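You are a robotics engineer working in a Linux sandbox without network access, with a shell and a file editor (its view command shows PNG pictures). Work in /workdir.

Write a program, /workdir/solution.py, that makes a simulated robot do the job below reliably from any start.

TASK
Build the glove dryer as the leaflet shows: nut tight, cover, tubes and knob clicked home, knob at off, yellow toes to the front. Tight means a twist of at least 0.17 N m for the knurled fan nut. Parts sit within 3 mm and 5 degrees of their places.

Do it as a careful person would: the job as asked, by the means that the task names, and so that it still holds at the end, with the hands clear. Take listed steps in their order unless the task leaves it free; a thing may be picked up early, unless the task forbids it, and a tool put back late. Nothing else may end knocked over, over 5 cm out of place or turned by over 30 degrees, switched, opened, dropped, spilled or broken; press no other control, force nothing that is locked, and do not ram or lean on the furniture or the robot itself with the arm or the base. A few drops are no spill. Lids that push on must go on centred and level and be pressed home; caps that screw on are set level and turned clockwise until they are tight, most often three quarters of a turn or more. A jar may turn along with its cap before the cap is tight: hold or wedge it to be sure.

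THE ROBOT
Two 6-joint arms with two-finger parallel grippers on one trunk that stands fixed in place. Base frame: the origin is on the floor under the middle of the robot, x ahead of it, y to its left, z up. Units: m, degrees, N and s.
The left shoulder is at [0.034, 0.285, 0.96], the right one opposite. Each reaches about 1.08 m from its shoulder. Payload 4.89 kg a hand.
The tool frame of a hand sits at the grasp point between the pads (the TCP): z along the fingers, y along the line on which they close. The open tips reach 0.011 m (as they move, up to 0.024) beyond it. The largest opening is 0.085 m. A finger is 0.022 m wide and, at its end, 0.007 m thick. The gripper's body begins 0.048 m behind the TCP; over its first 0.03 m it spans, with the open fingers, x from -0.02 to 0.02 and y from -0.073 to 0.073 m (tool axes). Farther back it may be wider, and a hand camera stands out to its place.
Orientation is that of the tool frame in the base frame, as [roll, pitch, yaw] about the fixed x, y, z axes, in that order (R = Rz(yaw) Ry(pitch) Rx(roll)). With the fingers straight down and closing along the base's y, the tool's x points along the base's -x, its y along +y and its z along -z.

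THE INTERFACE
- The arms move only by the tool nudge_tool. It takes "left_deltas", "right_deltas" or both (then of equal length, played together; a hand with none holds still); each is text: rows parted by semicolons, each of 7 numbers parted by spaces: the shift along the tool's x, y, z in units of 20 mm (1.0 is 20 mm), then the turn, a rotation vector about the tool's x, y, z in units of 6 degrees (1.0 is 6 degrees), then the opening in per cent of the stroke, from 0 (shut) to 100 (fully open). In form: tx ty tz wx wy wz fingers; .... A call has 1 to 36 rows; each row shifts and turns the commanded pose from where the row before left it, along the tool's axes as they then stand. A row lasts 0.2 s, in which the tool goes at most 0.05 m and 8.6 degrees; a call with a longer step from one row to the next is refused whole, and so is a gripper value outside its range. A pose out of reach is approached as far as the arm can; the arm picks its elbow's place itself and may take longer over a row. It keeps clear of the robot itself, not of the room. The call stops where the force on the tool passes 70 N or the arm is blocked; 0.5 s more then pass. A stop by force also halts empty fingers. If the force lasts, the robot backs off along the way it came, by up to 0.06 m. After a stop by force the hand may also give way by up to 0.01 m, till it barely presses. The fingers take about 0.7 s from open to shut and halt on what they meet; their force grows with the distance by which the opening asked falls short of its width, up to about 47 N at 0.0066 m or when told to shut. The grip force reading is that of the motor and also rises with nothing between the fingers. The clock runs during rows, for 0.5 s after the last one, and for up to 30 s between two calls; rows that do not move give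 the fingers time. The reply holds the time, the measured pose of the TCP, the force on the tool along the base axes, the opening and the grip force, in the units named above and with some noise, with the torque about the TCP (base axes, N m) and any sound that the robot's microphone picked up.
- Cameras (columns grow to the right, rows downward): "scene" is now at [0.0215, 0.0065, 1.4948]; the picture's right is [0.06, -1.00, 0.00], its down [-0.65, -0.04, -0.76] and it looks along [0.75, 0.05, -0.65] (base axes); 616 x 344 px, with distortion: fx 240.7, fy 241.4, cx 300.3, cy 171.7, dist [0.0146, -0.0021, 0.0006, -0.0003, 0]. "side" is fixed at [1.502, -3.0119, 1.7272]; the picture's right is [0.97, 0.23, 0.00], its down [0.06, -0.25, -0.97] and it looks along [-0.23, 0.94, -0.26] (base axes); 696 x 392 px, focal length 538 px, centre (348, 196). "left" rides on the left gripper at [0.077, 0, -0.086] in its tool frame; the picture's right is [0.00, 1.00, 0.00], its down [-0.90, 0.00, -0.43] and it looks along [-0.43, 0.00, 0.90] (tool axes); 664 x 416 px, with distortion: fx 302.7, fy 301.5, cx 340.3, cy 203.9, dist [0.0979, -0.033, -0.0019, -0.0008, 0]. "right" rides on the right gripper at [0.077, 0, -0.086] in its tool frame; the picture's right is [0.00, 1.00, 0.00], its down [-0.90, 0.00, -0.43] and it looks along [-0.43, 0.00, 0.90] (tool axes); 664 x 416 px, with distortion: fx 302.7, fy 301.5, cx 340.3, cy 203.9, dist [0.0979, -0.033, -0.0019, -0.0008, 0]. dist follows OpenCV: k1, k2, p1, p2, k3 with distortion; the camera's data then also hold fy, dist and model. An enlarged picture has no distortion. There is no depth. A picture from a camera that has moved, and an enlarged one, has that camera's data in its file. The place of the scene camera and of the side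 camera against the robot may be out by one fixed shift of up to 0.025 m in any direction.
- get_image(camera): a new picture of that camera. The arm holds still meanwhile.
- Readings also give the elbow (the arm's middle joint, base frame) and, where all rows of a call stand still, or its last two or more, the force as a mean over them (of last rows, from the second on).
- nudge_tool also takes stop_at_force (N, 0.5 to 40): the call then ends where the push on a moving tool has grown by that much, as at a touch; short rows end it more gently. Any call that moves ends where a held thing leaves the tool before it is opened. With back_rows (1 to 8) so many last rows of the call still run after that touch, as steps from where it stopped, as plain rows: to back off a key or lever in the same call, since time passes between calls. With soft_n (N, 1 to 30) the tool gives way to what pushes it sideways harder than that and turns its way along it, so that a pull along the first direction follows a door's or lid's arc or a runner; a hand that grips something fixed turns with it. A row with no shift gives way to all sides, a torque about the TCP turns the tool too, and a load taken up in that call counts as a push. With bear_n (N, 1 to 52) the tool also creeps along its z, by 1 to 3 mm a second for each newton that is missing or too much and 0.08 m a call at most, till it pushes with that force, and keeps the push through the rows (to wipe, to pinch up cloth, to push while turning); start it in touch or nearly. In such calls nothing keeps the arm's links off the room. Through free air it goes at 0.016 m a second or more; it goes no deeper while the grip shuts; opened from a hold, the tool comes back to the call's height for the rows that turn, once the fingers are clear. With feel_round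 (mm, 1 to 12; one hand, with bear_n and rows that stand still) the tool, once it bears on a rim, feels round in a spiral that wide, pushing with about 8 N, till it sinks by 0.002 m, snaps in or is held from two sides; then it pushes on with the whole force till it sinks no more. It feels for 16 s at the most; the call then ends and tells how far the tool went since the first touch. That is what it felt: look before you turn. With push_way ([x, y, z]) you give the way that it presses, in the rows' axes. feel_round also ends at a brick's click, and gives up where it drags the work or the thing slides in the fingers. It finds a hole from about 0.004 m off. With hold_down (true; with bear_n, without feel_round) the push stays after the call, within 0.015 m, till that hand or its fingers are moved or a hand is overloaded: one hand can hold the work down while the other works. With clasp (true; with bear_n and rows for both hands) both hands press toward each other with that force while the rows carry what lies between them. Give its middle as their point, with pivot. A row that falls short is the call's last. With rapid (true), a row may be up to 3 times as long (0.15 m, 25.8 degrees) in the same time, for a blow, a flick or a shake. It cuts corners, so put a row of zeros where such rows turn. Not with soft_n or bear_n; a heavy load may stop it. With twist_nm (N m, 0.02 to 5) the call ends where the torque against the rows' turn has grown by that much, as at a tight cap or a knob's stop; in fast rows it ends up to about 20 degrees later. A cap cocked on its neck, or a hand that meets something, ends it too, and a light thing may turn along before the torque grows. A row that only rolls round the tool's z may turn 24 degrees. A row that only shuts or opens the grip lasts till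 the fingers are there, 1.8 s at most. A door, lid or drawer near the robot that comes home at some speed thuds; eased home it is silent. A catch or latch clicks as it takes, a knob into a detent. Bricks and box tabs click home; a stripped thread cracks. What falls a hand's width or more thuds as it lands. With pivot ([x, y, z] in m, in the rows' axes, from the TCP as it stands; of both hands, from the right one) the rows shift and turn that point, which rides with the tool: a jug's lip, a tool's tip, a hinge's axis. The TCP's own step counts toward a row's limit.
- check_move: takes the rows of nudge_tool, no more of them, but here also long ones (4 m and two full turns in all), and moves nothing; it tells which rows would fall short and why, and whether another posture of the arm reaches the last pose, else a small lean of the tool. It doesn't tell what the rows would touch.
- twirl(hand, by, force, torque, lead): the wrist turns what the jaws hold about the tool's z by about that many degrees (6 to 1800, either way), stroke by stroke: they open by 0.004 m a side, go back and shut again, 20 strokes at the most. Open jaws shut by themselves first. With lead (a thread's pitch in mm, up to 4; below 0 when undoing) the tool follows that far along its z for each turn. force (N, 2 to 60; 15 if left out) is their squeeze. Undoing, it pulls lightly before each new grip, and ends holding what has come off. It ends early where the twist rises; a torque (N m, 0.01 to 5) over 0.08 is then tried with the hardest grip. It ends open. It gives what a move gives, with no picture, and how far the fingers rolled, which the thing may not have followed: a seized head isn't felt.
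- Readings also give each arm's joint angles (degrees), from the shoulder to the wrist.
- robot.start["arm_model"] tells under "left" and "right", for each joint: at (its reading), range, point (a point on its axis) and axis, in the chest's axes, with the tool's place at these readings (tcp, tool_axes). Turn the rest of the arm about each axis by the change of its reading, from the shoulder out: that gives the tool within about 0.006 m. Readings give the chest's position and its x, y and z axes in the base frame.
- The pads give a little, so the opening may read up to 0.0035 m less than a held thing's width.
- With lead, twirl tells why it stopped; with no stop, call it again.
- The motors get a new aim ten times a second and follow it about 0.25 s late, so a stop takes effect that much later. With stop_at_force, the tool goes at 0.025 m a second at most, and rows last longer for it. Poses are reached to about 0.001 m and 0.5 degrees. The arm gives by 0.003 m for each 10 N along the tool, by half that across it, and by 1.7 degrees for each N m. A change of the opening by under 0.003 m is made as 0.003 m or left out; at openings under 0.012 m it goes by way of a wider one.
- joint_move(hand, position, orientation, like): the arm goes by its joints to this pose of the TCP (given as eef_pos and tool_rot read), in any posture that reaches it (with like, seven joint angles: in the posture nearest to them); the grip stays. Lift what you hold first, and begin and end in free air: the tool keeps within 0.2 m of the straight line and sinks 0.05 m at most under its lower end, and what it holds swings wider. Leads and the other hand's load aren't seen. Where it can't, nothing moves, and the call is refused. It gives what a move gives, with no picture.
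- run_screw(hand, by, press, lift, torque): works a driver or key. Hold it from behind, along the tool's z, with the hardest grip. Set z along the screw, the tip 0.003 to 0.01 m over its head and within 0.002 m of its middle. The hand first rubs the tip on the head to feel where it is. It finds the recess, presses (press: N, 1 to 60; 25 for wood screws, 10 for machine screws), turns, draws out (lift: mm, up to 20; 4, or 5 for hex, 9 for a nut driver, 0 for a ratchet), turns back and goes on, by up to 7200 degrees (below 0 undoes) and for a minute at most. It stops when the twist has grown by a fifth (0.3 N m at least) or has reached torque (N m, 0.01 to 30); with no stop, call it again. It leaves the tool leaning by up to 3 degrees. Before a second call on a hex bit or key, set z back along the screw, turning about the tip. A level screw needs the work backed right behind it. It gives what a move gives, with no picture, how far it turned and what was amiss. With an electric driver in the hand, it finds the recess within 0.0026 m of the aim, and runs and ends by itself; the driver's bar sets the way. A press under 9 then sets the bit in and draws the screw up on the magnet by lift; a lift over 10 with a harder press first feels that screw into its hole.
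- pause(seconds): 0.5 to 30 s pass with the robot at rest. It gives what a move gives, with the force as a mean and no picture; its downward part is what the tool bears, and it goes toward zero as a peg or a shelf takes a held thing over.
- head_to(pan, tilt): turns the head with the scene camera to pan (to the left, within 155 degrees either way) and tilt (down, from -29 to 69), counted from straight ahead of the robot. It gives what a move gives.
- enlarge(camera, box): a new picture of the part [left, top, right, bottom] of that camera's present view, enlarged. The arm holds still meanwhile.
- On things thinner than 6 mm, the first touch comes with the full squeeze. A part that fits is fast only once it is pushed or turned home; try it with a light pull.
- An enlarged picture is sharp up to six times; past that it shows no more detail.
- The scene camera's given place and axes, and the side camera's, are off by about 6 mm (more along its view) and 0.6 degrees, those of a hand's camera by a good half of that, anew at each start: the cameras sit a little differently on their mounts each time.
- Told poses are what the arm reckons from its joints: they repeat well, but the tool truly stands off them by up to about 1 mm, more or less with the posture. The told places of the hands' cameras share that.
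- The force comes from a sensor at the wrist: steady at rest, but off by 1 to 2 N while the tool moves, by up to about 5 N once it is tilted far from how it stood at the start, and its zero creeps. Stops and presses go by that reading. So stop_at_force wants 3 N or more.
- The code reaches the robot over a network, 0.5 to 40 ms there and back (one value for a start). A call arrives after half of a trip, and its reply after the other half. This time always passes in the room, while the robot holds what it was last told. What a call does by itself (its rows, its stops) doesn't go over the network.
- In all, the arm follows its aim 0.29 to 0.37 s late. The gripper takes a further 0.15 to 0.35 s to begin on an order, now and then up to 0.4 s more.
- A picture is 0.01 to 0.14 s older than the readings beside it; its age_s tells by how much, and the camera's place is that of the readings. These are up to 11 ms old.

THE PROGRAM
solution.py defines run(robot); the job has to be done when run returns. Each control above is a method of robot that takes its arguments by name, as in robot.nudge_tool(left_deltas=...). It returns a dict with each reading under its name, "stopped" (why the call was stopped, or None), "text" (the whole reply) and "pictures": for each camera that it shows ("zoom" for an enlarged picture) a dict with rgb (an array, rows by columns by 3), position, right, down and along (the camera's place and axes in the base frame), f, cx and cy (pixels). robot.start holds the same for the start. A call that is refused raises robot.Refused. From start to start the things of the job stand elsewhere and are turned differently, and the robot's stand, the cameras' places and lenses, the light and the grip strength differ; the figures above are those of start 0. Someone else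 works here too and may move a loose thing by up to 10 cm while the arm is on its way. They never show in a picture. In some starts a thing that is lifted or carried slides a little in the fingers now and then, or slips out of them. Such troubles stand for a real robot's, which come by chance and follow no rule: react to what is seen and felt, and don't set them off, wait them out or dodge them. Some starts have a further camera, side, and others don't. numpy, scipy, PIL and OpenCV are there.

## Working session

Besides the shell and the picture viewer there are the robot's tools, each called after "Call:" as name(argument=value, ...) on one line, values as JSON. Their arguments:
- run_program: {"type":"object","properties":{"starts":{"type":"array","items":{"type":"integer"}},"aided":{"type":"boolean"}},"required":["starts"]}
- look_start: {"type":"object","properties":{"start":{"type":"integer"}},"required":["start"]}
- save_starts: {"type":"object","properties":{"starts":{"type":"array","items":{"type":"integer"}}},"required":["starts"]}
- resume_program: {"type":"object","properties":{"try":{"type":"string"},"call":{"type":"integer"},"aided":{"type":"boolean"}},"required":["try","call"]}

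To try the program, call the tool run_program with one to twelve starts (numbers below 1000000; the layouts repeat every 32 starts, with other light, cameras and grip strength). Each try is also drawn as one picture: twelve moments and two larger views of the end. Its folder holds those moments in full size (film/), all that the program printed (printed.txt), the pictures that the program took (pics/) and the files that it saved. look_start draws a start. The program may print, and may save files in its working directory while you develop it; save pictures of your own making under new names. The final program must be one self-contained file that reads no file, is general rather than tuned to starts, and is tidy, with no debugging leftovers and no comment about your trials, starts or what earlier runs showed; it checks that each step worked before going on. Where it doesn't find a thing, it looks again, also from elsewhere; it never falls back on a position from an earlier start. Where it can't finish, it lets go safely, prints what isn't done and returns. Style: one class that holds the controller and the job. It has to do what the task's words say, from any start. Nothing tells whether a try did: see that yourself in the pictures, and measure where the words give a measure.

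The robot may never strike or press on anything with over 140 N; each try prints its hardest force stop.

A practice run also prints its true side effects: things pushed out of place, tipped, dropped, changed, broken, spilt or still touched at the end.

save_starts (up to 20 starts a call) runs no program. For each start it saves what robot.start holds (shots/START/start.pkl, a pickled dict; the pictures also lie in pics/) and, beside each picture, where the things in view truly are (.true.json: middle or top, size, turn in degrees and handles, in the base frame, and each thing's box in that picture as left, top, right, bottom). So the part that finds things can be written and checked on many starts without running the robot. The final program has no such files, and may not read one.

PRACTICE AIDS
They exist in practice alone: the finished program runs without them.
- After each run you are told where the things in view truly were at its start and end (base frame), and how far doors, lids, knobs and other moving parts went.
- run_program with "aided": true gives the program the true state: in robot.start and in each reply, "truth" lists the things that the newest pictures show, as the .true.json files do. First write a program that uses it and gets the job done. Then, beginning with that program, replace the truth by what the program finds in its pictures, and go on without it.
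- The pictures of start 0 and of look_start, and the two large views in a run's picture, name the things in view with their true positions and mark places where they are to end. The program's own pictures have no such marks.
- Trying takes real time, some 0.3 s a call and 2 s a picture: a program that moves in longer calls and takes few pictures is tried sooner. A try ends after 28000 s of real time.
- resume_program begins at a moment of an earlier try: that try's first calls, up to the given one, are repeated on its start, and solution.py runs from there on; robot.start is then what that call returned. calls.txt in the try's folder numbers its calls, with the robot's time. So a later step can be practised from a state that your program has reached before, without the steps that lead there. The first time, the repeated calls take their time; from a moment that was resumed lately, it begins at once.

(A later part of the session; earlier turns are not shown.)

```bash
cd /workdir && cat src/f_job.py
```

```text
# --------------------------------------------------------------------------------------
# The controller and the job
# --------------------------------------------------------------------------------------

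# Stations of the left hand (x, y, yaw, tilt) for looking over the table; the right one mirrors them.
SURVEY = [(0.50, 0.14, -15, 0), (0.66, 0.14, 20, 0), (0.78, 0.14, -20, 5), (0.83, 0.16, 0, 22),
          (0.83, 0.38, -20, 18), (0.74, 0.40, 20, 0), (0.62, 0.40, -25, 0), (0.48, 0.38, 15, 0)]
SURVEY_HEIGHT = 1.12
PARKED = shift(0.42, -0.45, SURVEY_HEIGHT) @ hand_down()
THREAD_LENGTH, NUT_TORQUE = 5.4 * MM, 0.26
SIDEWAYS_GIVE = 0.25 * MM


class Setback(Exception):
    """Something went wrong that another try may put right."""


class Lost(Setback):
    """A thing is not where it was believed to be."""


class Stuck(Exception):
    """The job cannot be finished."""


class GloveDryer:
    """Builds the glove dryer with two arms and their hand cameras."""

    def __init__(self, robot):
        self.robot = robot
        self.readings = robot.start
        self.aim = {hand: self.tool(hand) for hand in HANDS}
        self.opening = {hand: STROKE for hand in HANDS}
        self.steps = leaflet_steps()
        self.places = [place for step in self.steps for place in step]
        self.mounts = self.base = self.table = self.load = self.worked_on = None
        self.built = BASE.mesh
        self.parts, self.doubted = [], []
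        self.sweeps, self.up_to_date = 0, False

    # ----- What stands where -----------------------------------------------------------

    def open_places(self):
        return [place for place in self.places if not place.filled]

    def dryer(self, filled=(), empty=None):
        """The base with what is built onto it; its lumps take further places as filled, or one as empty."""
        lumps = lumps_at(self.base, BASE.lumps)
        for place in [place for place in self.places if place.filled and place is not empty] + list(filled):
            lumps += lumps_at(self.base @ place.pose, place.kind.lumps)
        return Record(pose=self.base, mesh=self.built, lumps=lumps)

    def scene(self, *without, **places):
        """What stands on the table, leaving out some loose parts."""
        lumps = self.dryer(**places).lumps
        for part in self.parts:
            if not any(part is other for other in without):
                lumps += lumps_at(part.pose, part.kind.lumps)
        return Record(table=self.table, lumps=lumps)

    def forget(self, part):
        self.parts = [other for other in self.parts if other is not part]

    def set_filled(self, place, filled):
        place.filled = filled
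        self.built = solid(BASE.mesh.skin, *(moved(other.pose, other.kind.mesh.skin) for other in self.places if other.filled))

    # ----- The arms --------------------------------------------------------------------

    def call(self, control, **arguments):
        try:
            reply = getattr(self.robot, control)(**arguments)
        except self.robot.Refused as refusal:
            raise Setback(f"the robot refuses: {refusal}") from None
        if "left_eef_pos" in reply:
            self.readings = reply
        if self.worked_on and any(line.startswith("heard") and "snap" in line for line in reply["text"].splitlines()):
            self.worked_on.fast = True
        return reply

    def tool(self, hand):
        pose = shift(*self.readings[hand + "_eef_pos"])
        pose[:3, :3] = Rotation.from_euler("xyz", self.readings[hand + "_tool_rot"], degrees=True).as_matrix()
        return pose

    def width(self, hand):
        return self.readings[hand + "_grip_width"]

    def force(self, hand):
        return np.array(self.readings[hand + "_contact_force"])

    def is_gripping(self, hand):
        return self.width(hand) > 4 * MM and self.readings[hand + "_grasp_force"] > 1

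    def nudge(self, rows, **options):
        """Play rows of shifts (m) and turns (degrees) for one hand or both; tells why they were stopped."""
        for hand, steps in rows.items():
            table = np.c_[np.array(steps) / ([0.02] * 3 + [6] * 3), np.full(len(steps), 100 * self.opening[hand] / STROKE)]
            options[hand + "_deltas"] = ";".join(" ".join(f"{value:.5f}" for value in row) for row in table)
        return self.call("nudge_tool", **options)["stopped"] or ""

    def rows_to(self, goals, pace):
        count = max(1, int(max(norm((goal - self.aim[hand])[:3, 3]) for hand, goal in goals.items()) / pace))
        while True:
            paths = {hand: blend(hand, self.aim[hand], goal, np.linspace(0, 1, count + 1)) for hand, goal in goals.items()}
            rows = {hand: np.array([untwist(step) for step in inverse(path[:-1]) @ path[1:]]) for hand, path in paths.items()}
            excess = max(max(norm(steps[:, :3]).max() / pace, norm(steps[:, 3:]).max() / 8.2) for steps in rows.values())
            if excess <= 1:
                return rows
            count = max(count + 1, int(count * excess))

    def move(self, goals, pace=0.045, guard=None):
        """Move straight to the goals, by pace metres a row. With a guard (N), tells whether a touch ended it."""
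        for _ in range(4):
            rows, stop = self.rows_to(goals, pace), ""
            for first in range(0, len(next(iter(rows.values()))), 36):
                stop = stop or self.nudge({hand: steps[first:first + 36] for hand, steps in rows.items()},
                                          **({"stop_at_force": guard} if guard else {}))
            misses = {hand: untwist(inverse(goal) @ self.tool(hand)) for hand, goal in goals.items()}
            astray = any(norm(miss[:3]) > 2 * MM or norm(miss[3:]) > 1.5 for miss in misses.values())
            for hand, goal in goals.items():
                self.aim[hand] = self.tool(hand) if stop or astray else goal @ twist(0.3 * misses[hand])
            self.mind_load()
            if "left the tool" in stop:
                continue
            if stop and not guard:
                raise Lost("the arm met something")
            if stop or not astray or (guard and abs(self.force(hand)[2]) > guard / 2):
                return bool(stop) or astray
        if any(norm(miss[:3]) > 6 * MM for miss in misses.values()):
            raise Setback("the arm does not get to where it is sent")
        return False

    def mind_load(self):
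        """Notice a load that has left the fingers."""
        load = self.load
        if load and not self.is_gripping(load.hand):
            self.load = None
            raise Lost(f"the {load.kind.name} slipped out of the fingers")

    def set_fingers(self, hand, opening):
        self.opening[hand] = min(opening, STROKE)
        for _ in range(3):
            if not self.nudge({hand: np.zeros((1, 6))}):
                return
            self.aim[hand] = self.tool(hand)

    def bear(self, hand, force, aside=(0, 0), rows=5, **options):
        """Press straight down with this force, wherever the tool points, shifting so far to the side."""
        to_tool, steps = self.tool(hand)[:3, :3].T, np.zeros((rows, 6))
        steps[0, :3] = to_tool @ [*aside, 0]
        self.nudge({hand: steps}, bear_n=force, push_way=(to_tool @ -UP).tolist(), **options)
        self.aim[hand] = self.tool(hand)

    def press(self, hand, most, at_rest):
        """Press harder and harder, up to that force or a click, giving way to the side; then ease off."""
        for force in np.linspace(most, 0, 1 + int(np.ceil(most / 8)))[-2::-1]:
            if not self.worked_on.fast:
                self.bear(hand, float(force), np.clip(self.force(hand) - at_rest, -6, 6)[:2] * SIDEWAYS_GIVE)
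        if most > 8:
            self.bear(hand, 3, rows=6)

    def pull_to(self, hand, goal):
        """Move gently to a pose; tells whether the hand and its load came free."""
        for _ in range(3):
            if not self.move({hand: goal}, 3.5 * MM, guard=8):
                return True
            if self.force(hand)[2] < -7:
                break
        return False

    def travel(self, hand, goal, guard=None):
        """Go to a pose by a route that keeps the arm and its load clear of everything known."""
        cargo = outer_points(self.load.kind, self.load.pose) if self.load else []
        route = plan_route(self.scene(), hand, self.aim[hand], goal, self.opening[hand], cargo)
        if route.room < -2 * MM:
            raise Setback("there is no free way for the arm")
        for pose in route.vias:
            if not np.allclose(pose, self.aim[hand], atol=4 * MM) and not np.allclose(pose, goal):
                self.move({hand: pose})
        return self.move({hand: goal}, guard=guard)

    def park(self, hand):
        parked = as_right_arm(hand, PARKED)
        if norm((self.aim[hand] - parked)[:3, 3]) > 0.1:
            self.travel(hand, parked)

    def make_way_for(self, hand):
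        self.park(HANDS[1 - HANDS.index(hand)])

    # ----- Looking ---------------------------------------------------------------------

    def look(self, hand, box=(0, 0, 1, 1)):
        """A view through a hand's camera, free of distortion; box is in shares of the whole picture."""
        size = self.robot.start["pictures"][hand]["rgb"].shape[1::-1]
        reply = self.call("enlarge", camera=hand, box=np.rint(np.tile(size, 2) * box).astype(int).tolist())
        view = make_view(reply["pictures"]["zoom"], hand, self.tool(hand), self.width(hand))
        if self.mounts:
            view.pose = view.told @ self.mounts[hand]
        return view

    def sweep(self):
        """Views of the whole table. Each sweep takes them from somewhat other places than the last."""
        if self.table:
            for hand in HANDS:
                self.park(hand)
        aside, swing = [(0, 0), (0.04, 14), (-0.03, -14)][self.sweeps % 3]
        self.sweeps += 1
        self.opening, views = {hand: STROKE for hand in HANDS}, []
        for x, y, yaw, tilt in SURVEY:
            station = raised("left", shift(x, y + aside, SURVEY_HEIGHT) @ hand_down(yaw + swing, tilt), 0)
            self.move({"left": station, "right": as_right_arm("left", station)})
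            views += [self.look(hand, box) for hand in HANDS for box in ((0, 0, 0.6, 0.6), (0.4, 0, 1, 0.6))]
        return views

    def survey(self):
        """Find the base, every part that is not yet built in, and the free room on the table."""
        for _ in range(3):
            if self.take_stock(self.sweep()):
                break
        if not self.mounts:
            raise Stuck("the dryer's base is nowhere to be seen")
        self.up_to_date = True

    def take_stock(self, views):
        """Tells whether these views show everything that is needed."""
        if not self.refit_base(views):
            base = find_base(views, self.built)
            if not base:
                return False
            self.base = base.pose
        if not self.mounts:
            self.table = map_table(views, self.base[2, 3], self.dryer().lumps)
            base_views, pad_views = (left + right for left, right in zip(*map(self.view_base, HANDS)))
            self.base, self.mounts = calibrate(base_views + best_views(views, BASE.mesh, self.base, 8), pad_views, self.base)
            for view in views:
                view.pose = view.told @ self.mounts[view.hand]
        self.parts = find_parts(views, self.open_places(), self.dryer(), self.parts, self.doubted, self.sweeps > 1)
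        self.table = map_table(views, self.base[2, 3], self.scene().lumps)
        for place in self.places:
            if place.filled and not place.checked:
                place.views = best_views(views, place.kind.mesh, self.base @ place.pose, 6)
        return len(self.parts) == len(self.open_places())

    def view_base(self, hand):
        """Views of the base from well above the parts, with the camera turned several ways, and views of the pads."""
        self.make_way_for(hand)
        middle = self.base[:3, 3] + [0, 0, 0.07]
        ahead = heading(middle - as_right_arm(hand, shift(*ARM_ROOT))[:3, 3])
        views, pad_views = [], []
        for swing, steepest, roll in ((0, 10, -60), (-30, 30, 0), (25, 48, 20), (0, 10, 70)):
            for tilt in range(steepest, 70, 5):
                camera = shift(*middle) @ hand_down(ahead + swing, tilt) @ turn("z", 90 + roll) @ shift(0, 0, -0.33)
                pose = camera @ turn("x", -14) @ inverse(CAMERA_MOUNT)
                if (pose[2, 3] > self.base[2, 3] + 0.21 and solve_arm(hand, pose)[1]
                        and not plan_route(self.scene(), hand, self.aim[hand], pose, STROKE, []).vias):
                    self.move({hand: pose})
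                    views.append(self.look(hand, (0.22, 0.02, 0.81, 0.61)))
                    if len(pad_views) < 2:
                        pad_views.append(self.look(hand, (0.21, 0.4, 0.81, 1)))
                    break
        return views, pad_views or [self.look(hand, (0.21, 0.4, 0.81, 1))]

    def refit_base(self, views, hiding=()):
        """Correct the base's pose; tells whether the views show it near where it was believed to be."""
        if self.base is None:
            return False
        views = best_views(views, BASE.mesh, self.base, 8) if len(views) > 1 else views
        for spread, steps in (([2, 2, 0, 0, 0, 0.5, 0], (2, 1, 1)), ([15, 15, 0, 0, 0, 4, 0], (8, 8, 4, 4, 2, 1))):
            result = locate(self.built, self.base, views, spread, steps, hiding, count=500)
            if result.support > 0.33 and result.seen > 30:
                self.base = result.pose
                return True
        return False

    def look_at_part(self, hand, part):
        """Correct a loose part's pose from close by."""
        views = [self.look(hand)]
        pose = turn_to_mark(part.pose, views) if part.kind is KNOB else part.pose
        result = locate(part.kind.mesh, pose, views, doubt_about(part), (2, 2, 1, 1), [(self.built, self.base)], count=200)
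        if result.score < 0.3:
            self.forget(part)
            self.doubted.append(part)
            raise Lost(f"the {part.kind.name} is not where it was seen")
        part.pose = result.pose

    # ----- Handling one part -------------------------------------------------------------

    def stand_off(self, hand, grip, pose):
        """Bring the open hand to where it views a part, ready for that grip."""
        self.make_way_for(hand)
        self.opening[hand] = min(grip.width + PLAY, STROKE)
        self.travel(hand, raised(hand, pose @ grip.pose @ shift(0, 0, -grip.back), 0))

    def close_on(self, hand, grip, part_kind, pose):
        """Go in from the stand-off and take hold of a part."""
        goal = pose @ grip.pose
        self.move({hand: goal @ shift(0, 0, -grip.clear)})
        if self.move({hand: goal}, 5 * MM, guard=6) and norm((self.tool(hand) - goal)[:3, 3]) > 2.5 * MM:
            raise Lost(f"the fingers met something at the {part_kind.name}")
        self.set_fingers(hand, grip.squeeze)
        if not self.is_gripping(hand) or not -6.5 * MM < self.width(hand) - grip.width < 3 * MM:
< truncated lines 305-318 >
...[0])):
            raise Setback(f"the {part.kind.name} lies otherwise than it seemed")
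        self.close_on(hand, grip, part.kind, part.pose)
        self.forget(part)
        if not self.pull_to(hand, shift(0, 0, part.lift) @ goal):
            for place in self.open_places():
                if place.kind is part.kind and norm((self.base @ place.pose - part.pose)[:2, 3]) < 6 * MM:
                    self.set_filled(place, True)
                    place.fast = bool(part.kind.presses)
            self.let_go()
            raise Lost(f"the {part.kind.name} does not come free")

    def bring_over(self, end, height):
        """Carry the load to that height over the pose end, and see there how it sits in the fingers."""
        load = self.load
        goal = end @ inverse(load.pose)
        self.travel(load.hand, raised(load.hand, goal, goal[2, 3] + height))
        view = self.look(load.hand)
        result = find_in_hand(load.kind, view.tool @ load.pose, view)
        if result.score > 0.3:
            load.pose = inverse(view.tool) @ result.pose
        return view

    def present_grip(self):
        return fitted(Record(pose=inverse(self.load.pose), width=self.load.grip.width), self.load.kind.mesh)

    def tool_for(self, end, lift):
        """The tool's pose that puts the load, as it now sits in the fingers, at this pose or a like one; or None."""
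        load, grip = self.load, self.present_grip()
        for as_it_is in (True, False):
            costs, spins = grip_costs(self.scene(), load.hand, load.kind, [grip], end[None], lift, as_it_is)
            if np.isfinite(costs[0, 0]):
                return end @ load.kind.spins[spins[0, 0]] @ grip.pose
        return None

    def let_go(self):
        """Open the fingers and draw back to the stand-off. Returns the pose at which the load is left."""
        hand, grip, self.load = self.load.hand, self.present_grip(), None
        tool = self.tool(hand)
        self.set_fingers(hand, grip.width + PLAY)
        self.aim[hand], stand_off = self.tool(hand), tool @ shift(0, 0, -grip.back)
        if not np.allclose(raised(hand, stand_off, 0), stand_off):
            self.move({hand: tool @ shift(0, 0, -grip.clear)}, 0.012)
        self.move({hand: raised(hand, stand_off, 0)}, 0.012)
        return tool @ inverse(grip.pose)

    def set_down(self, end):
        """Put the load on the table, to take it anew from there."""
        load, hand, part_kind = self.load, self.load.hand, self.load.kind
        self.bring_over(end, 0.045)
        goal = self.tool_for(end, 0.008)
        if goal is None:
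            goal, load.pose, self.up_to_date = end @ load.grip.pose, inverse(load.grip.pose), False
        end = goal @ load.pose
        if not self.travel(hand, shift(0, 0, 0.008) @ goal, guard=6):
            self.move({hand: shift(0, 0, -0.003) @ goal}, 1.2 * MM, guard=3.5)
        end[:2, 3] = self.let_go()[:2, 3]
        self.parts.append(loose(part_kind, end, 0 if part_kind.two_ended or lean(end) < 1 else 6))

    def install(self, place, end):
        """Put the load in its place and seat it."""
        hand, part_kind, on_base = self.load.hand, place.kind, inverse(self.base) @ end
        self.worked_on = place
        for _ in range(3):
            view = self.bring_over(self.base @ on_base, place.travel + 0.035)
            if not self.refit_base([view], [(part_kind.mesh, view.tool @ self.load.pose)]):
                raise Lost("the base is not where it was")
            goal = self.tool_for(self.base @ on_base, place.travel + 0.004)
            if goal is None:
                raise Setback(f"the {part_kind.name} sits awkwardly in the fingers")
            on_base = inverse(self.base) @ goal @ self.load.pose
            if self.insert(place, goal) or not self.pull_to(hand, raised(hand, self.aim[hand], goal[2, 3] + place.travel + 0.012)):
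                break
        else:
            raise Setback(f"the {part_kind.name} does not go in")
        self.set_filled(place, True)
        self.let_go()
        place.views, place.mends = [self.look(hand)], 0

    def insert(self, place, goal):
        """Lower the load to the goal, feeling for the way in where it catches; tells whether it went in."""
        hand, part_kind = self.load.hand, place.kind
        rests_at = THREAD_LENGTH if part_kind is NUT else 0
        in_by = place.travel - 3 * MM if part_kind is CARTRIDGE else rests_at + (3.2 if part_kind is NUT else 5) * MM

        def is_in():
            return place.fast or self.tool(hand)[2, 3] - goal[2, 3] < in_by

        if self.travel(hand, shift(0, 0, place.travel + 0.004) @ goal, guard=6):
            return False
        at_rest = self.force(hand)
        self.move({hand: shift(0, 0, rests_at - 2 * MM) @ goal}, 1.6 * MM, guard=4)
        for _ in range(2):
            if not is_in():
                self.bear(hand, 10, rows=3, feel_round=4)
        if not is_in():
            return False
        self.press(hand, part_kind.push, at_rest)
        if part_kind is NUT:
            place.fast = self.tighten(hand)
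            return place.fast
        return True

    def tighten(self, hand):
        """Run the nut down its thread until it resists with more than the twist asked for; else undo it."""
        top = self.tool(hand)[2, 3]
        for _ in range(4):
            stop = self.call("twirl", hand=hand, by=900, force=20, torque=NUT_TORQUE, lead=1.0)["stopped"] or ""
            self.aim[hand], self.opening[hand], descent = self.tool(hand), self.width(hand), top - self.tool(hand)[2, 3]
            if "rose to the torque" in stop:
                if descent > THREAD_LENGTH / 2:
                    return True
                break
        self.call("twirl", hand=hand, by=-min(1800, 200 + round(360 * descent / MM)), force=30, lead=-1.0)
        self.aim[hand] = self.tool(hand)
        self.set_fingers(hand, 0)
        return False

    # ----- Making sure that a part is home -------------------------------------------------

    def secure(self, place):
        """Judge a part at its place by the newest views of it; push it, turn it or take it as loose if it is not home."""
        part_kind, views, place.views = place.kind, place.views, []
        if not views:
            raise Lost(f"the {part_kind.name} has to be looked at again")
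        self.worked_on = place
        self.set_filled(place, False)
        self.refit_base(views, [(part_kind.mesh, self.base @ place.pose)])
        found = find_at_place(place, self.dryer(), views)
        if found.score < 0.25 and (part_kind is KNOB or not place.fast):
            self.set_filled(place, place.fast)
            raise Lost(f"the {part_kind.name} is not seen at its place")
        if not place.fast and (found.beside > 3.5 * MM or found.leans > 6 or place.mends > 2 or part_kind is NUT):
            self.parts.append(loose(part_kind, found.pose, 2, place.travel + 0.012))
            raise Setback(f"the {part_kind.name} does not sit right")
        self.set_filled(place, True)
        leeway = min(place.mends, 2)
        if part_kind.presses and not place.fast:
            self.press_home(place, found.above)
        elif abs(found.turned) > 2 + leeway or (not place.fast and found.above > (2.5 + leeway) * MM):
            self.adjust(place, found)
        else:
            place.checked = True

    def press_home(self, place, above):
        """Press on a part's top with the finger tips until it clicks."""
        place.mends += 1
        hold = best_hold(self.scene(empty=place), place.kind, place.kind.presses, [self.base @ place.pose], 0.02)
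        if not hold:
            raise Lost(f"the {place.kind.name} cannot be pressed home")
        hand, grip, pose = hold
        goal = pose @ grip.pose
        self.make_way_for(hand)
        self.set_fingers(hand, grip.width)
        self.travel(hand, raised(hand, goal, goal[2, 3] + max(above, 0) + 0.014))
        at_rest = self.force(hand)
        self.move({hand: shift(0, 0, -4 * MM) @ goal}, 2 * MM, guard=4)
        self.press(hand, 51, at_rest)
        self.move({hand: shift(0, 0, 0.01) @ self.aim[hand]}, 4 * MM)
        self.opening[hand] = 0.05
        self.move({hand: raised(hand, self.aim[hand] @ shift(0, 0, -0.04), 0)}, 0.012)
        place.views = [self.look(hand)]

    def adjust(self, place, found):
        """Take hold of a part where it sits, turn it toward its proper heading and push it down."""
        place.mends += 1
        part_kind, axis = place.kind, self.base @ place.pose
        pose, by = axis @ shift(0, 0, max(found.above, 0)) @ turn("z", found.turned), -np.clip(found.turned, -40, 40)
        hold = best_hold(self.scene(empty=place), part_kind, part_kind.grips, [pose, pose @ turn("z", by)], 0)
        if not hold:
            raise Lost(f"the {part_kind.name} cannot be put right")
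        hand, grip, pose = hold
        self.stand_off(hand, grip, pose)
        self.close_on(hand, grip, part_kind, pose)
        self.load.origin = None
        at_rest = self.force(hand)
        self.move({hand: axis @ turn("z", by) @ inverse(axis) @ self.aim[hand]}, 1 * MM, guard=10)
        if not place.fast:
            self.press(hand, min(37, 2 * part_kind.push), at_rest)
        self.let_go()
        place.views = [self.look(hand)]

    # ----- The job -----------------------------------------------------------------------

    def most_hemmed_in(self, places):
        """Of the open places, the one that would be hardest to get at once the others are filled."""
        def loss(place):
            now, later = (site_options(self.scene(filled=filled), place, self.base).costs.min()
                          for filled in ([], [other for other in places if other is not place]))
            return min(later, 50) - 0.9 * min(now, 50)

        return max(places, key=loss) if len(places) > 1 else places[0]

    def move_aside(self, part):
        place = next(place for place in self.open_places() if place.kind is part.kind)
        return plan_move(self.scene(part), part, place, self.base, by_way_of_table=True)

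    def rescue_move(self, move):
        """A move that fetches a part which would be hard to reach after that move, or None."""
        for part in self.parts:
            if part is not move.part and norm((part.pose - self.base)[:2, 3]) < 0.35:
                now, later = (options(self.scene(part, move.part, filled=filled), part.kind, part.pose[None]).costs.min()
                              for filled in ([], [move.place]))
                if later > now + 4:
                    rescue = self.move_aside(part)
                    if np.isfinite(rescue.cost):
                        return rescue
        return None

    def clearing_move(self, part):
        """A move that takes away a neighbour which keeps the hands from this part, or None."""
        def free(*without):
            return np.isfinite(options(self.scene(part, *without), part.kind, part.pose[None]).costs.min())

        for other in sorted(self.parts, key=lambda other: norm((other.pose - part.pose)[:2, 3]))[1:6]:
            if not free() and free(other):
                move = self.move_aside(other)
                if np.isfinite(move.cost):
                    return move
        return None

    def next_move(self, step):
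        place = self.most_hemmed_in([place for place in step if not place.filled])
        parts = [part for part in self.parts if part.kind is place.kind]
        if not parts:
            raise Lost(f"no {place.kind.name} is in sight")
        best = min((plan_move(self.scene(part), part, place, self.base) for part in parts), key=lambda move: move.cost)
        if np.isfinite(best.cost):
            return best.place and self.rescue_move(best) or best
        for part in parts:
            move = self.clearing_move(part)
            if move:
                return move
        raise Lost(f"no {place.kind.name} can be brought to its place")

    def carry_out(self, move):
        self.pick(move)
        if move.place:
            self.install(move.place, move.end)
        else:
            self.set_down(move.end)

    def free_hands(self):
        """After a setback: draw the hands away from what they are near, and put the load back where it came from."""
        if self.load:
            hand, origin = self.load.hand, self.load.origin
            above = raised(hand, self.aim[hand], min(self.aim[hand][2, 3] + 0.03, SURVEY_HEIGHT))
            if origin is not None and self.pull_to(hand, above):
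                self.set_down(origin)
            else:
                self.let_go()
            return
        for hand in HANDS:
            if self.aim[hand][2, 3] < SURVEY_HEIGHT - 0.06:
                self.move({hand: raised(hand, self.aim[hand] @ shift(0, 0, -0.05), 0)}, 0.012, guard=15)

    def do_step(self, step):
        """Fill and check the places of one step, getting over setbacks on the way."""
        setbacks, tidy = 0, True
        for _ in range(20 + 10 * len(step)):
            if all(place.checked for place in step):
                return
            try:
                if not tidy:
                    self.free_hands()
                    tidy = True
                if not self.up_to_date:
                    self.survey()
                unchecked = [place for place in self.places if place.filled and not place.checked]
                if unchecked:
                    self.secure(unchecked[0])
                else:
                    self.carry_out(self.next_move(step))
            except Setback as trouble:
                print("trying again, as", trouble)
                setbacks, tidy = setbacks + 1, False
                self.up_to_date &= not isinstance(trouble, Lost)
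                if setbacks > 6 + len(step):
                    break
        raise Stuck("too many tries have failed")

    def withdraw(self):
        """Leave the hands empty and clear of the work."""
        for _ in range(3):
            try:
                if self.load:
                    self.free_hands()
                for hand in HANDS if self.table else ():
                    self.park(hand)
                return
            except Setback as trouble:
                print("withdrawing:", trouble)

    def build(self):
        try:
            for step in self.steps:
                self.do_step(step)
            # What a later step may have brushed against is checked once more.
            for place in self.places:
                place.checked, place.mends = place.kind not in (KNOB, CARTRIDGE, GLOVE, BOOT), 0
            self.up_to_date = False
            self.do_step(self.places)
            print("the glove dryer is built")
        except Stuck as reason:
            print(f"stopped, as {reason}; not done:", ", ".join(place.kind.name for place in self.places if not place.checked))
        self.withdraw()


def run(robot):
    GloveDryer(robot).build()
```

```bash
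cd /workdir && sed -n 292,325p src/f_job.py && cat src/c_parts.py
```

```text
        """Bring the open hand to where it views a part, ready for that grip."""
        self.make_way_for(hand)
        self.opening[hand] = min(grip.width + PLAY, STROKE)
        self.travel(hand, raised(hand, pose @ grip.pose @ shift(0, 0, -grip.back), 0))

    def close_on(self, hand, grip, part_kind, pose):
        """Go in from the stand-off and take hold of a part."""
        goal = pose @ grip.pose
        self.move({hand: goal @ shift(0, 0, -grip.clear)})
        if self.move({hand: goal}, 5 * MM, guard=6) and norm((self.tool(hand) - goal)[:3, 3]) > 2.5 * MM:
            raise Lost(f"the fingers met something at the {part_kind.name}")
        self.set_fingers(hand, grip.squeeze)
        if not self.is_gripping(hand) or not -6.5 * MM < self.width(hand) - grip.width < 3 * MM:
            self.set_fingers(hand, grip.width + PLAY)
            raise Lost(f"the fingers did not close on the {part_kind.name} as they should")
        miss = (inverse(self.tool(hand)) @ goal)[:3, 3]
        self.load = Record(kind=part_kind, hand=hand, grip=grip, origin=pose,
                           pose=shift(miss[0], 0, miss[2]) @ inverse(grip.pose))

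    def pick(self, move):
        hand, grip, part = move.hand, move.grip, move.part
        part.pose = move.start
        self.stand_off(hand, grip, part.pose)
        self.look_at_part(hand, part)
        goal = part.pose @ grip.pose
        if (norm(untwist(inverse(self.aim[hand]) @ goal)[3:]) > 20
                or np.isinf(tool_costs(self.scene(part), hand, goal[None], [grip], part.lift)[0])):
            raise Setback(f"the {part.kind.name} lies otherwise than it seemed")
        self.close_on(hand, grip, part.kind, part.pose)
        self.forget(part)
        if not self.pull_to(hand, shift(0, 0, part.lift) @ goal):
            for place in self.open_places():
                if place.kind is part.kind and norm((self.base @ place.pose - part.pose)[:2, 3]) < 6 * MM:
                    self.set_filled(place, True)


# --------------------------------------------------------------------------------------
# The gripper
# --------------------------------------------------------------------------------------

STROKE, PLAY = 0.085, 0.014
FINGER_BALLS = 12
CAMERA_MOUNT = shift(0.077, 0, -0.086) @ turn("y", -25.5) @ turn("z", 90)


def finger_reach(opening):
    """How far the finger tips reach beyond the tool's point."""
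    return np.sqrt(0.0575 ** 2 - (opening / 2 - 0.0055) ** 2) - 0.033


def finger_screens(opening):
    """Triangles, in the tool's frame, behind which the hand's camera sees nothing."""
    half, tip = opening / 2 / MM, finger_reach(opening) / MM
    skins = [block(12, 7.5, tip - 45, tip + 1, "dark", (0, side * (half + 7), 0)) for side in (-1, 1)]
    skins += [block(17, 24, tip - 85, tip - 38, "dark", (0, side * (half + 16), 0)) for side in (-1, 1)]
    return np.concatenate([skin[0] for skin in skins])


def finger_pads(opening):
    """The two pads as the hand's camera sees them, in the tool's frame."""
    half, tip = opening / 2 / MM, finger_reach(opening) / MM - 3.5
    return solid(*(block(10, thickness / 2, tip - 34.1, tip, "dark", (0.65, side * (half + middle), 0))
                   for side in (-1, 1) for middle, thickness in ((0.65, 1.9), (4.3, 5.4))))


@functools.lru_cache(None)
def hand_balls(opening):
    """Balls (x, y, z, radius in the tool's frame) that fill the hand, the finger ends first."""
    half, tip = opening / 2 / MM, finger_reach(opening) / MM
    pairs = [(x, y) for x in (-1, 1) for y in (-1, 1)]
    ends = [(7.5 * x, y * (half + 3.5), tip - 3.5, 3.8) for x, y in pairs]
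    ends += [(4.5 * x, y * (half + 6.5), tip - back, 7.5) for x, y in pairs for back in (13, 28)]
    rest = [(5 * x, y * (half + 6), tip - 44, 11) for x, y in pairs]
    for y in (-1, 1):
        rest += [(0, y * (half + 22), tip - 54, 15), (0, y * (half / 2 + 42), -59, 17), (0, y * 52, -80, 21)]
    rest += [(0, 0, -88, 42), (0, 0, -125, 46), (0, 0, -160, 46), (0, 0, -200, 48),
             (85, 0, -90, 24), (55, 0, -105, 18), (-42, 0, -90, 26)]
    return np.array(ends + rest) * MM


# --------------------------------------------------------------------------------------
# The dryer's parts. Each has its origin under its axis and stands along z as it is built in.
# The base's front is toward its -y.
# --------------------------------------------------------------------------------------

ALL_ROUND = np.arange(0, 360, 15)
ACROSS_X, ACROSS_Y = (90, 270), (0, 180)
ON_SIDE, ON_HEAD = turn("y", 90), turn("y", 180)
DECK = 61
FRONT_SPIGOTS, REAR_SPIGOTS = [(-110, -52), (110, -52)], [(-95, 55), (95, 55)]
SHORT, LONG = 80, 140


def grips(width, height, depth, yaws, tilts=range(-90, 91, 10), at_y=0, squeeze=0, penalty=0.0):
    """Ways to pinch a part at that height, so deep between the pads, from above or from a side.

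    Near the foot a tilted finger is shifted or raised, so that its corner stays off the table.
    """
    found = []
    for yaw, tilt in itertools.product(yaws, tilts):
        slant = np.clip(1.5 * np.sin(np.radians(2 * tilt)), -1, 1)
        shifts = [(0, 0, 0.0)] if height > 15 or not tilt % 90 else [(2, -5, 0.0), (5.5, 0, 1.5)]
        for rise, aside, shallow in shifts:
            pinch = shift(0, at_y * MM, (height + rise * abs(slant)) * MM) @ hand_down(yaw, tilt)
            found.append(Record(pose=pinch @ shift(aside * slant * MM, 0, depth * MM - finger_reach(width * MM)),
                                width=width * MM, squeeze=squeeze * MM, penalty=penalty + shallow))
    return found


def turned(holds, axis, degrees, height):
    """These grips turned about an axis through the middle of a part that is so high."""
    middle = shift(0, 0, height / 2 * MM)
    return [Record(**{**vars(grip), "pose": middle @ turn(axis, degrees) @ inverse(middle) @ grip.pose}) for grip in holds]


def from_both_ends(holds, height):
    return holds + turned(holds, "y", 180, height)


def fitted(grip, mesh):
    """A grip with the hand's shape, and how far the hand draws back to be clear of the part and to view it."""
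    opening = min(grip.width + PLAY, STROKE)
    grip.balls = hand_balls(opening)
    grip.clear = finger_reach(opening) - apply(inverse(grip.pose), mesh.corners)[:, 2].min() + 5 * MM
    grip.back = max(0.06, grip.clear + 0.02)
    return grip


def clears_part(grip, lumps):
    """Whether the open hand can come up to the grip without touching the part itself."""
    stations = grip.pose @ shift(0, 0, -np.arange(0, 0.05, 0.008))
    return (distance_to(lumps, apply(stations, grip.balls[:, :3])) - grip.balls[:, 3]).min() > 2.5 * MM


def rest_on(mesh, tipped, period, wobble=0):
    """A way to rest on a level top. It looks the same after a turn by period; wobble is its doubt in degrees."""
    corners = apply(tipped, mesh.corners)
    middle = (corners.min(0) + corners.max(0)) / 2 * (lean(tipped) > 1)
    return Record(pose=shift(-middle[0], -middle[1], -corners[:, 2].min()) @ tipped, period=period, wobble=wobble)


def kind(name, colour, skins, lumps, holds=(), period=0, push=10, presses=(), two_ended=False, tumbles=()):
    """A kind of part. It looks the same after a turn by period (0: it is round), and push (N) seats it.

    A part that has to click home has presses: ways to set the finger tips on its top.
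    tumbles are the ways in which it may rest when it is not upright.
    """
    mesh = solid(*skins)
    spins = turn("z", np.arange(0, 360, period) if period else ALL_ROUND)
    if two_ended:
        spins = np.concatenate([spins, spins @ shift(0, 0, 2 * mesh.centre[2]) @ turn("x", 180)])
    return Record(name=name, colour=colour, mesh=mesh, lumps=lumps, period=period, spins=spins, push=push, two_ended=two_ended,
                  grips=[grip for grip in holds if clears_part(fitted(grip, mesh), lumps)],
                  presses=[fitted(grip, mesh) for grip in presses if lean(grip.pose) > 125],
                  rests=[rest_on(mesh, *way) for way in [(np.eye(4), period), *tumbles]])


def base_kind():
    bends = np.radians([0, 30, 60, 90])
    rim = [(4.5 * (1 - np.cos(bend)), 4.5 * (1 - np.sin(bend))) for bend in bends]
    rim += [(DECK - height, inset) for height, inset in rim[::-1]]
    skins = [loft([(height, 150 - inset, 100 - inset, 0) for height, inset in rim] + [(DECK, 0)], "green", sides=4),
             loft([(DECK, 23.2), (64, 23.2), (65, 22.2), (65, 0)], "dark"),
             loft([(65, 3), (94, 3), (94, 0)], "metal", sides=12),
             loft([(DECK, 2.5), (71, 2.5), (71, 0)], "metal", (0, -68, 0), 12),
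             loft([(DECK, 23, 12, 0), (79, 23, 12, 0), (79, 20.5, 10, 0), (62, 19.5, 9, 0), (62, 0)],
                  "green", (0, 72, 0), 4)]
    lumps = [lump(150, 100, 0, DECK, 4), lump(3, 3, DECK, 94), lump(23, 12, DECK, 79, 1, (0, 72))]
    for x, y in FRONT_SPIGOTS + REAR_SPIGOTS:
        skins.append(loft([(DECK, 14.9), (87, 14.9), (91, 12.8), (91, 11.4), (91, 0)],
                          "green green green grille", (x, y, 0), 24))
        lumps.append(lump(15, 15, DECK, 91, at=(x, y)))
    return kind("base", "green", skins, lumps, period=360)


def ring(outer, inner, height, paint):
    return loft([(0, inner), (0, outer), (height, outer), (height, inner), (0, inner)], paint)


def tube_kind(name, length):
    holds = grips(36, length - 26, 10, [0]) + grips(36, length - 14, 5, [0], penalty=1.0)
    return kind(name, "plain", [ring(18, 15.1, length, "plain")], [lump(18, 18, 0, length)], holds, push=37,
                presses=grips(26, length + 4, 4, [0]), two_ended=True, tumbles=[(ON_SIDE, 180)])


BASE = base_kind()
FAN = kind("fan", "plain",
           [loft([(0, 3), (0, 21), (18, 21), (18, 16), (18, 8.1), (18, 3), (0, 3)],
                 "plain blades plain blades plain plain")],
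           [lump(21, 21, 0, 18)], from_both_ends(grips(42, 6, 4, [0]), 18), tumbles=[(ON_SIDE, 360), (ON_HEAD, 0)])
NUT = kind("fan nut", "yellow",
           [loft([(0, 3), (0, 9), (1, 9), (1, 12), (11, 12), (11, 3), (0, 3)], "yellow")],
           [lump(12, 12, 0, 11)], from_both_ends(grips(24.5, 6, 4, [0]), 11), push=6,
           tumbles=[(ON_SIDE, 360), (ON_HEAD, 0)])
FILTER = kind("filter", "plain", [ring(29, 23.2, 38, "plain pleats")], [lump(29, 29, 0, 38)],
              grips(58, 22, 8, [0], squeeze=54), push=6, two_ended=True, tumbles=[(ON_SIDE, 180)])
COVER = kind("cover", "dark",
             [loft([(0, 0), (0, 33.2), (8, 33.2), (35, 33.2), (43, 33.2), (45, 31.2), (45, 11.3), (61, 11.3), (61, 0)],
                   "dark dark slots dark dark dark dark dark")],
             [lump(33.2, 33.2, 0, 45), lump(11.5, 11.5, 45, 61)],
             grips(23.6, 53, 4, [0], [-10, 0, 10]) + from_both_ends(grips(66.4, 31, 8, [0], penalty=0.3), 45),
             push=37, presses=grips(0, 65, 4, [0]), tumbles=[(ON_SIDE, 360), (ON_HEAD, 0, 8)])
KNOB = kind("knob", "plain",
            [loft([(0, 3), (0, 15.7), (16, 14), (16, 0)], "plain"), loft([(0, 0), (0, 3)], "dark"),
             patch(1.3, 6.3, "red", (0, 7.2, 16.1))],
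            [lump(15.5, 15.5, 0, 16)], grips(30, 9, 4, ALL_ROUND) + turned(grips(31, 7, 4, ALL_ROUND), "y", 180, 16),
            period=360, push=44, presses=grips(0, 20, 4, ALL_ROUND), tumbles=[(turn("y", 93), 360, 3), (ON_HEAD, 0)])
CARTRIDGE = kind("cartridge", "purple", [block(17.5, 7.5, 0, 40, "purple")], [lump(18, 8, 0, 40, 1)],
                 grips(16, 32, 7, ACROSS_Y) + grips(36, 32, 4, ACROSS_X), period=180, push=37, two_ended=True,
                 tumbles=[(ON_SIDE, 180), (turn("x", 90), 180)])
COLLAR = kind("collar", "orange", [ring(24, 15.4, 12, "orange")], [lump(24, 24, 0, 12)],
              grips(48, 6, 4, [0], squeeze=44.5), push=5, two_ended=True, tumbles=[(ON_SIDE, 180)])
SHORT_TUBE, LONG_TUBE = tube_kind("short tube", SHORT), tube_kind("long tube", LONG)
GLOVE = kind("glove nozzle", "blue",
             [loft([(0, 0), (0, 22), (20, 22), (30, 23.6, 16.3, 0), (44, 26.7, 9, 0), (68, 26.7, 7.6, 0),
                    (78, 22, 6.3, 0), (83, 13, 5, 0), (83, 0)], "blue")],
             [lump(22, 22, 0, 28), lump(27, 10, 28, 83)],
             grips(17, 60, 10, ACROSS_Y) + grips(53.5, 58, 8, ACROSS_X, penalty=1.0)
             + grips(44, 14, 5, ALL_ROUND, penalty=1.0), period=180, tumbles=[(turn("x", 100), 360, 8)])
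BOOT = kind("boot nozzle", "yellow",
            [loft([(0, 0), (0, 22), (20, 22), (32, 21.5, 23.3, -2), (44, 21, 30.8, -10.7), (54, 19.5, 35, -17),
                   (58.5, 16.6, 32.6, -17), (60, 14, 30, -17), (60, 0, 0, -17)], "yellow")]
            + [patch(9, 1.3, "stripe", (0, y, 60.1)) for y in range(2, -39, -8)],
            [lump(22, 22, 0, 38), lump(21, 35, 38, 60, at=(0, -16))],
            grips(43, 35, 9, ACROSS_X) + grips(41, 52, 6, ACROSS_X, at_y=-17, penalty=1.0)
            + grips(70, 52, 6, ACROSS_Y, at_y=-17, penalty=2.0)
            + grips(44, 16, 5, ALL_ROUND, penalty=1.0) + turned(grips(44, 50, 6, ACROSS_X + ACROSS_Y), "y", 180, 60),
            period=360, tumbles=[(ON_SIDE, 360, 8), (turn("y", -90), 360, 8), (ON_HEAD, 360, 3)])


def site(part_kind, x, y, seat, entry):
    """A part's place on the base: its foot rests at the height seat and first meets its mate at entry.

    A filled place is fast once its part has clicked or is screwed on, and checked once its views
    have shown the part to sit right; mends counts how often the part was pushed or turned for that.
    """
    return Record(kind=part_kind, pose=shift(x * MM, y * MM, seat * MM), travel=(entry - seat) * MM,
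                  filled=False, fast=False, checked=False, views=[], mends=0)


def leaflet_steps():
    """The places to fill, step by step as the leaflet orders them."""
    return [[site(FAN, 0, 0, 65, 94)],
            [site(NUT, 0, 0, 83, 94)],
            [site(FILTER, 0, 0, DECK, 94)],
            [site(COVER, 0, 0, DECK, 99)],
            [site(KNOB, 0, -68, DECK, 71), site(CARTRIDGE, 0, 72, DECK, 79)],
            [site(COLLAR, x, y, DECK, 91) for x, y in FRONT_SPIGOTS + REAR_SPIGOTS],
            [site(SHORT_TUBE, x, y, 73, 91) for x, y in FRONT_SPIGOTS]
            + [site(LONG_TUBE, x, y, 73, 91) for x, y in REAR_SPIGOTS],
            [site(GLOVE, x, y, 53 + SHORT, 73 + SHORT) for x, y in FRONT_SPIGOTS]
            + [site(BOOT, x, y, 53 + LONG, 73 + LONG) for x, y in REAR_SPIGOTS]]
```

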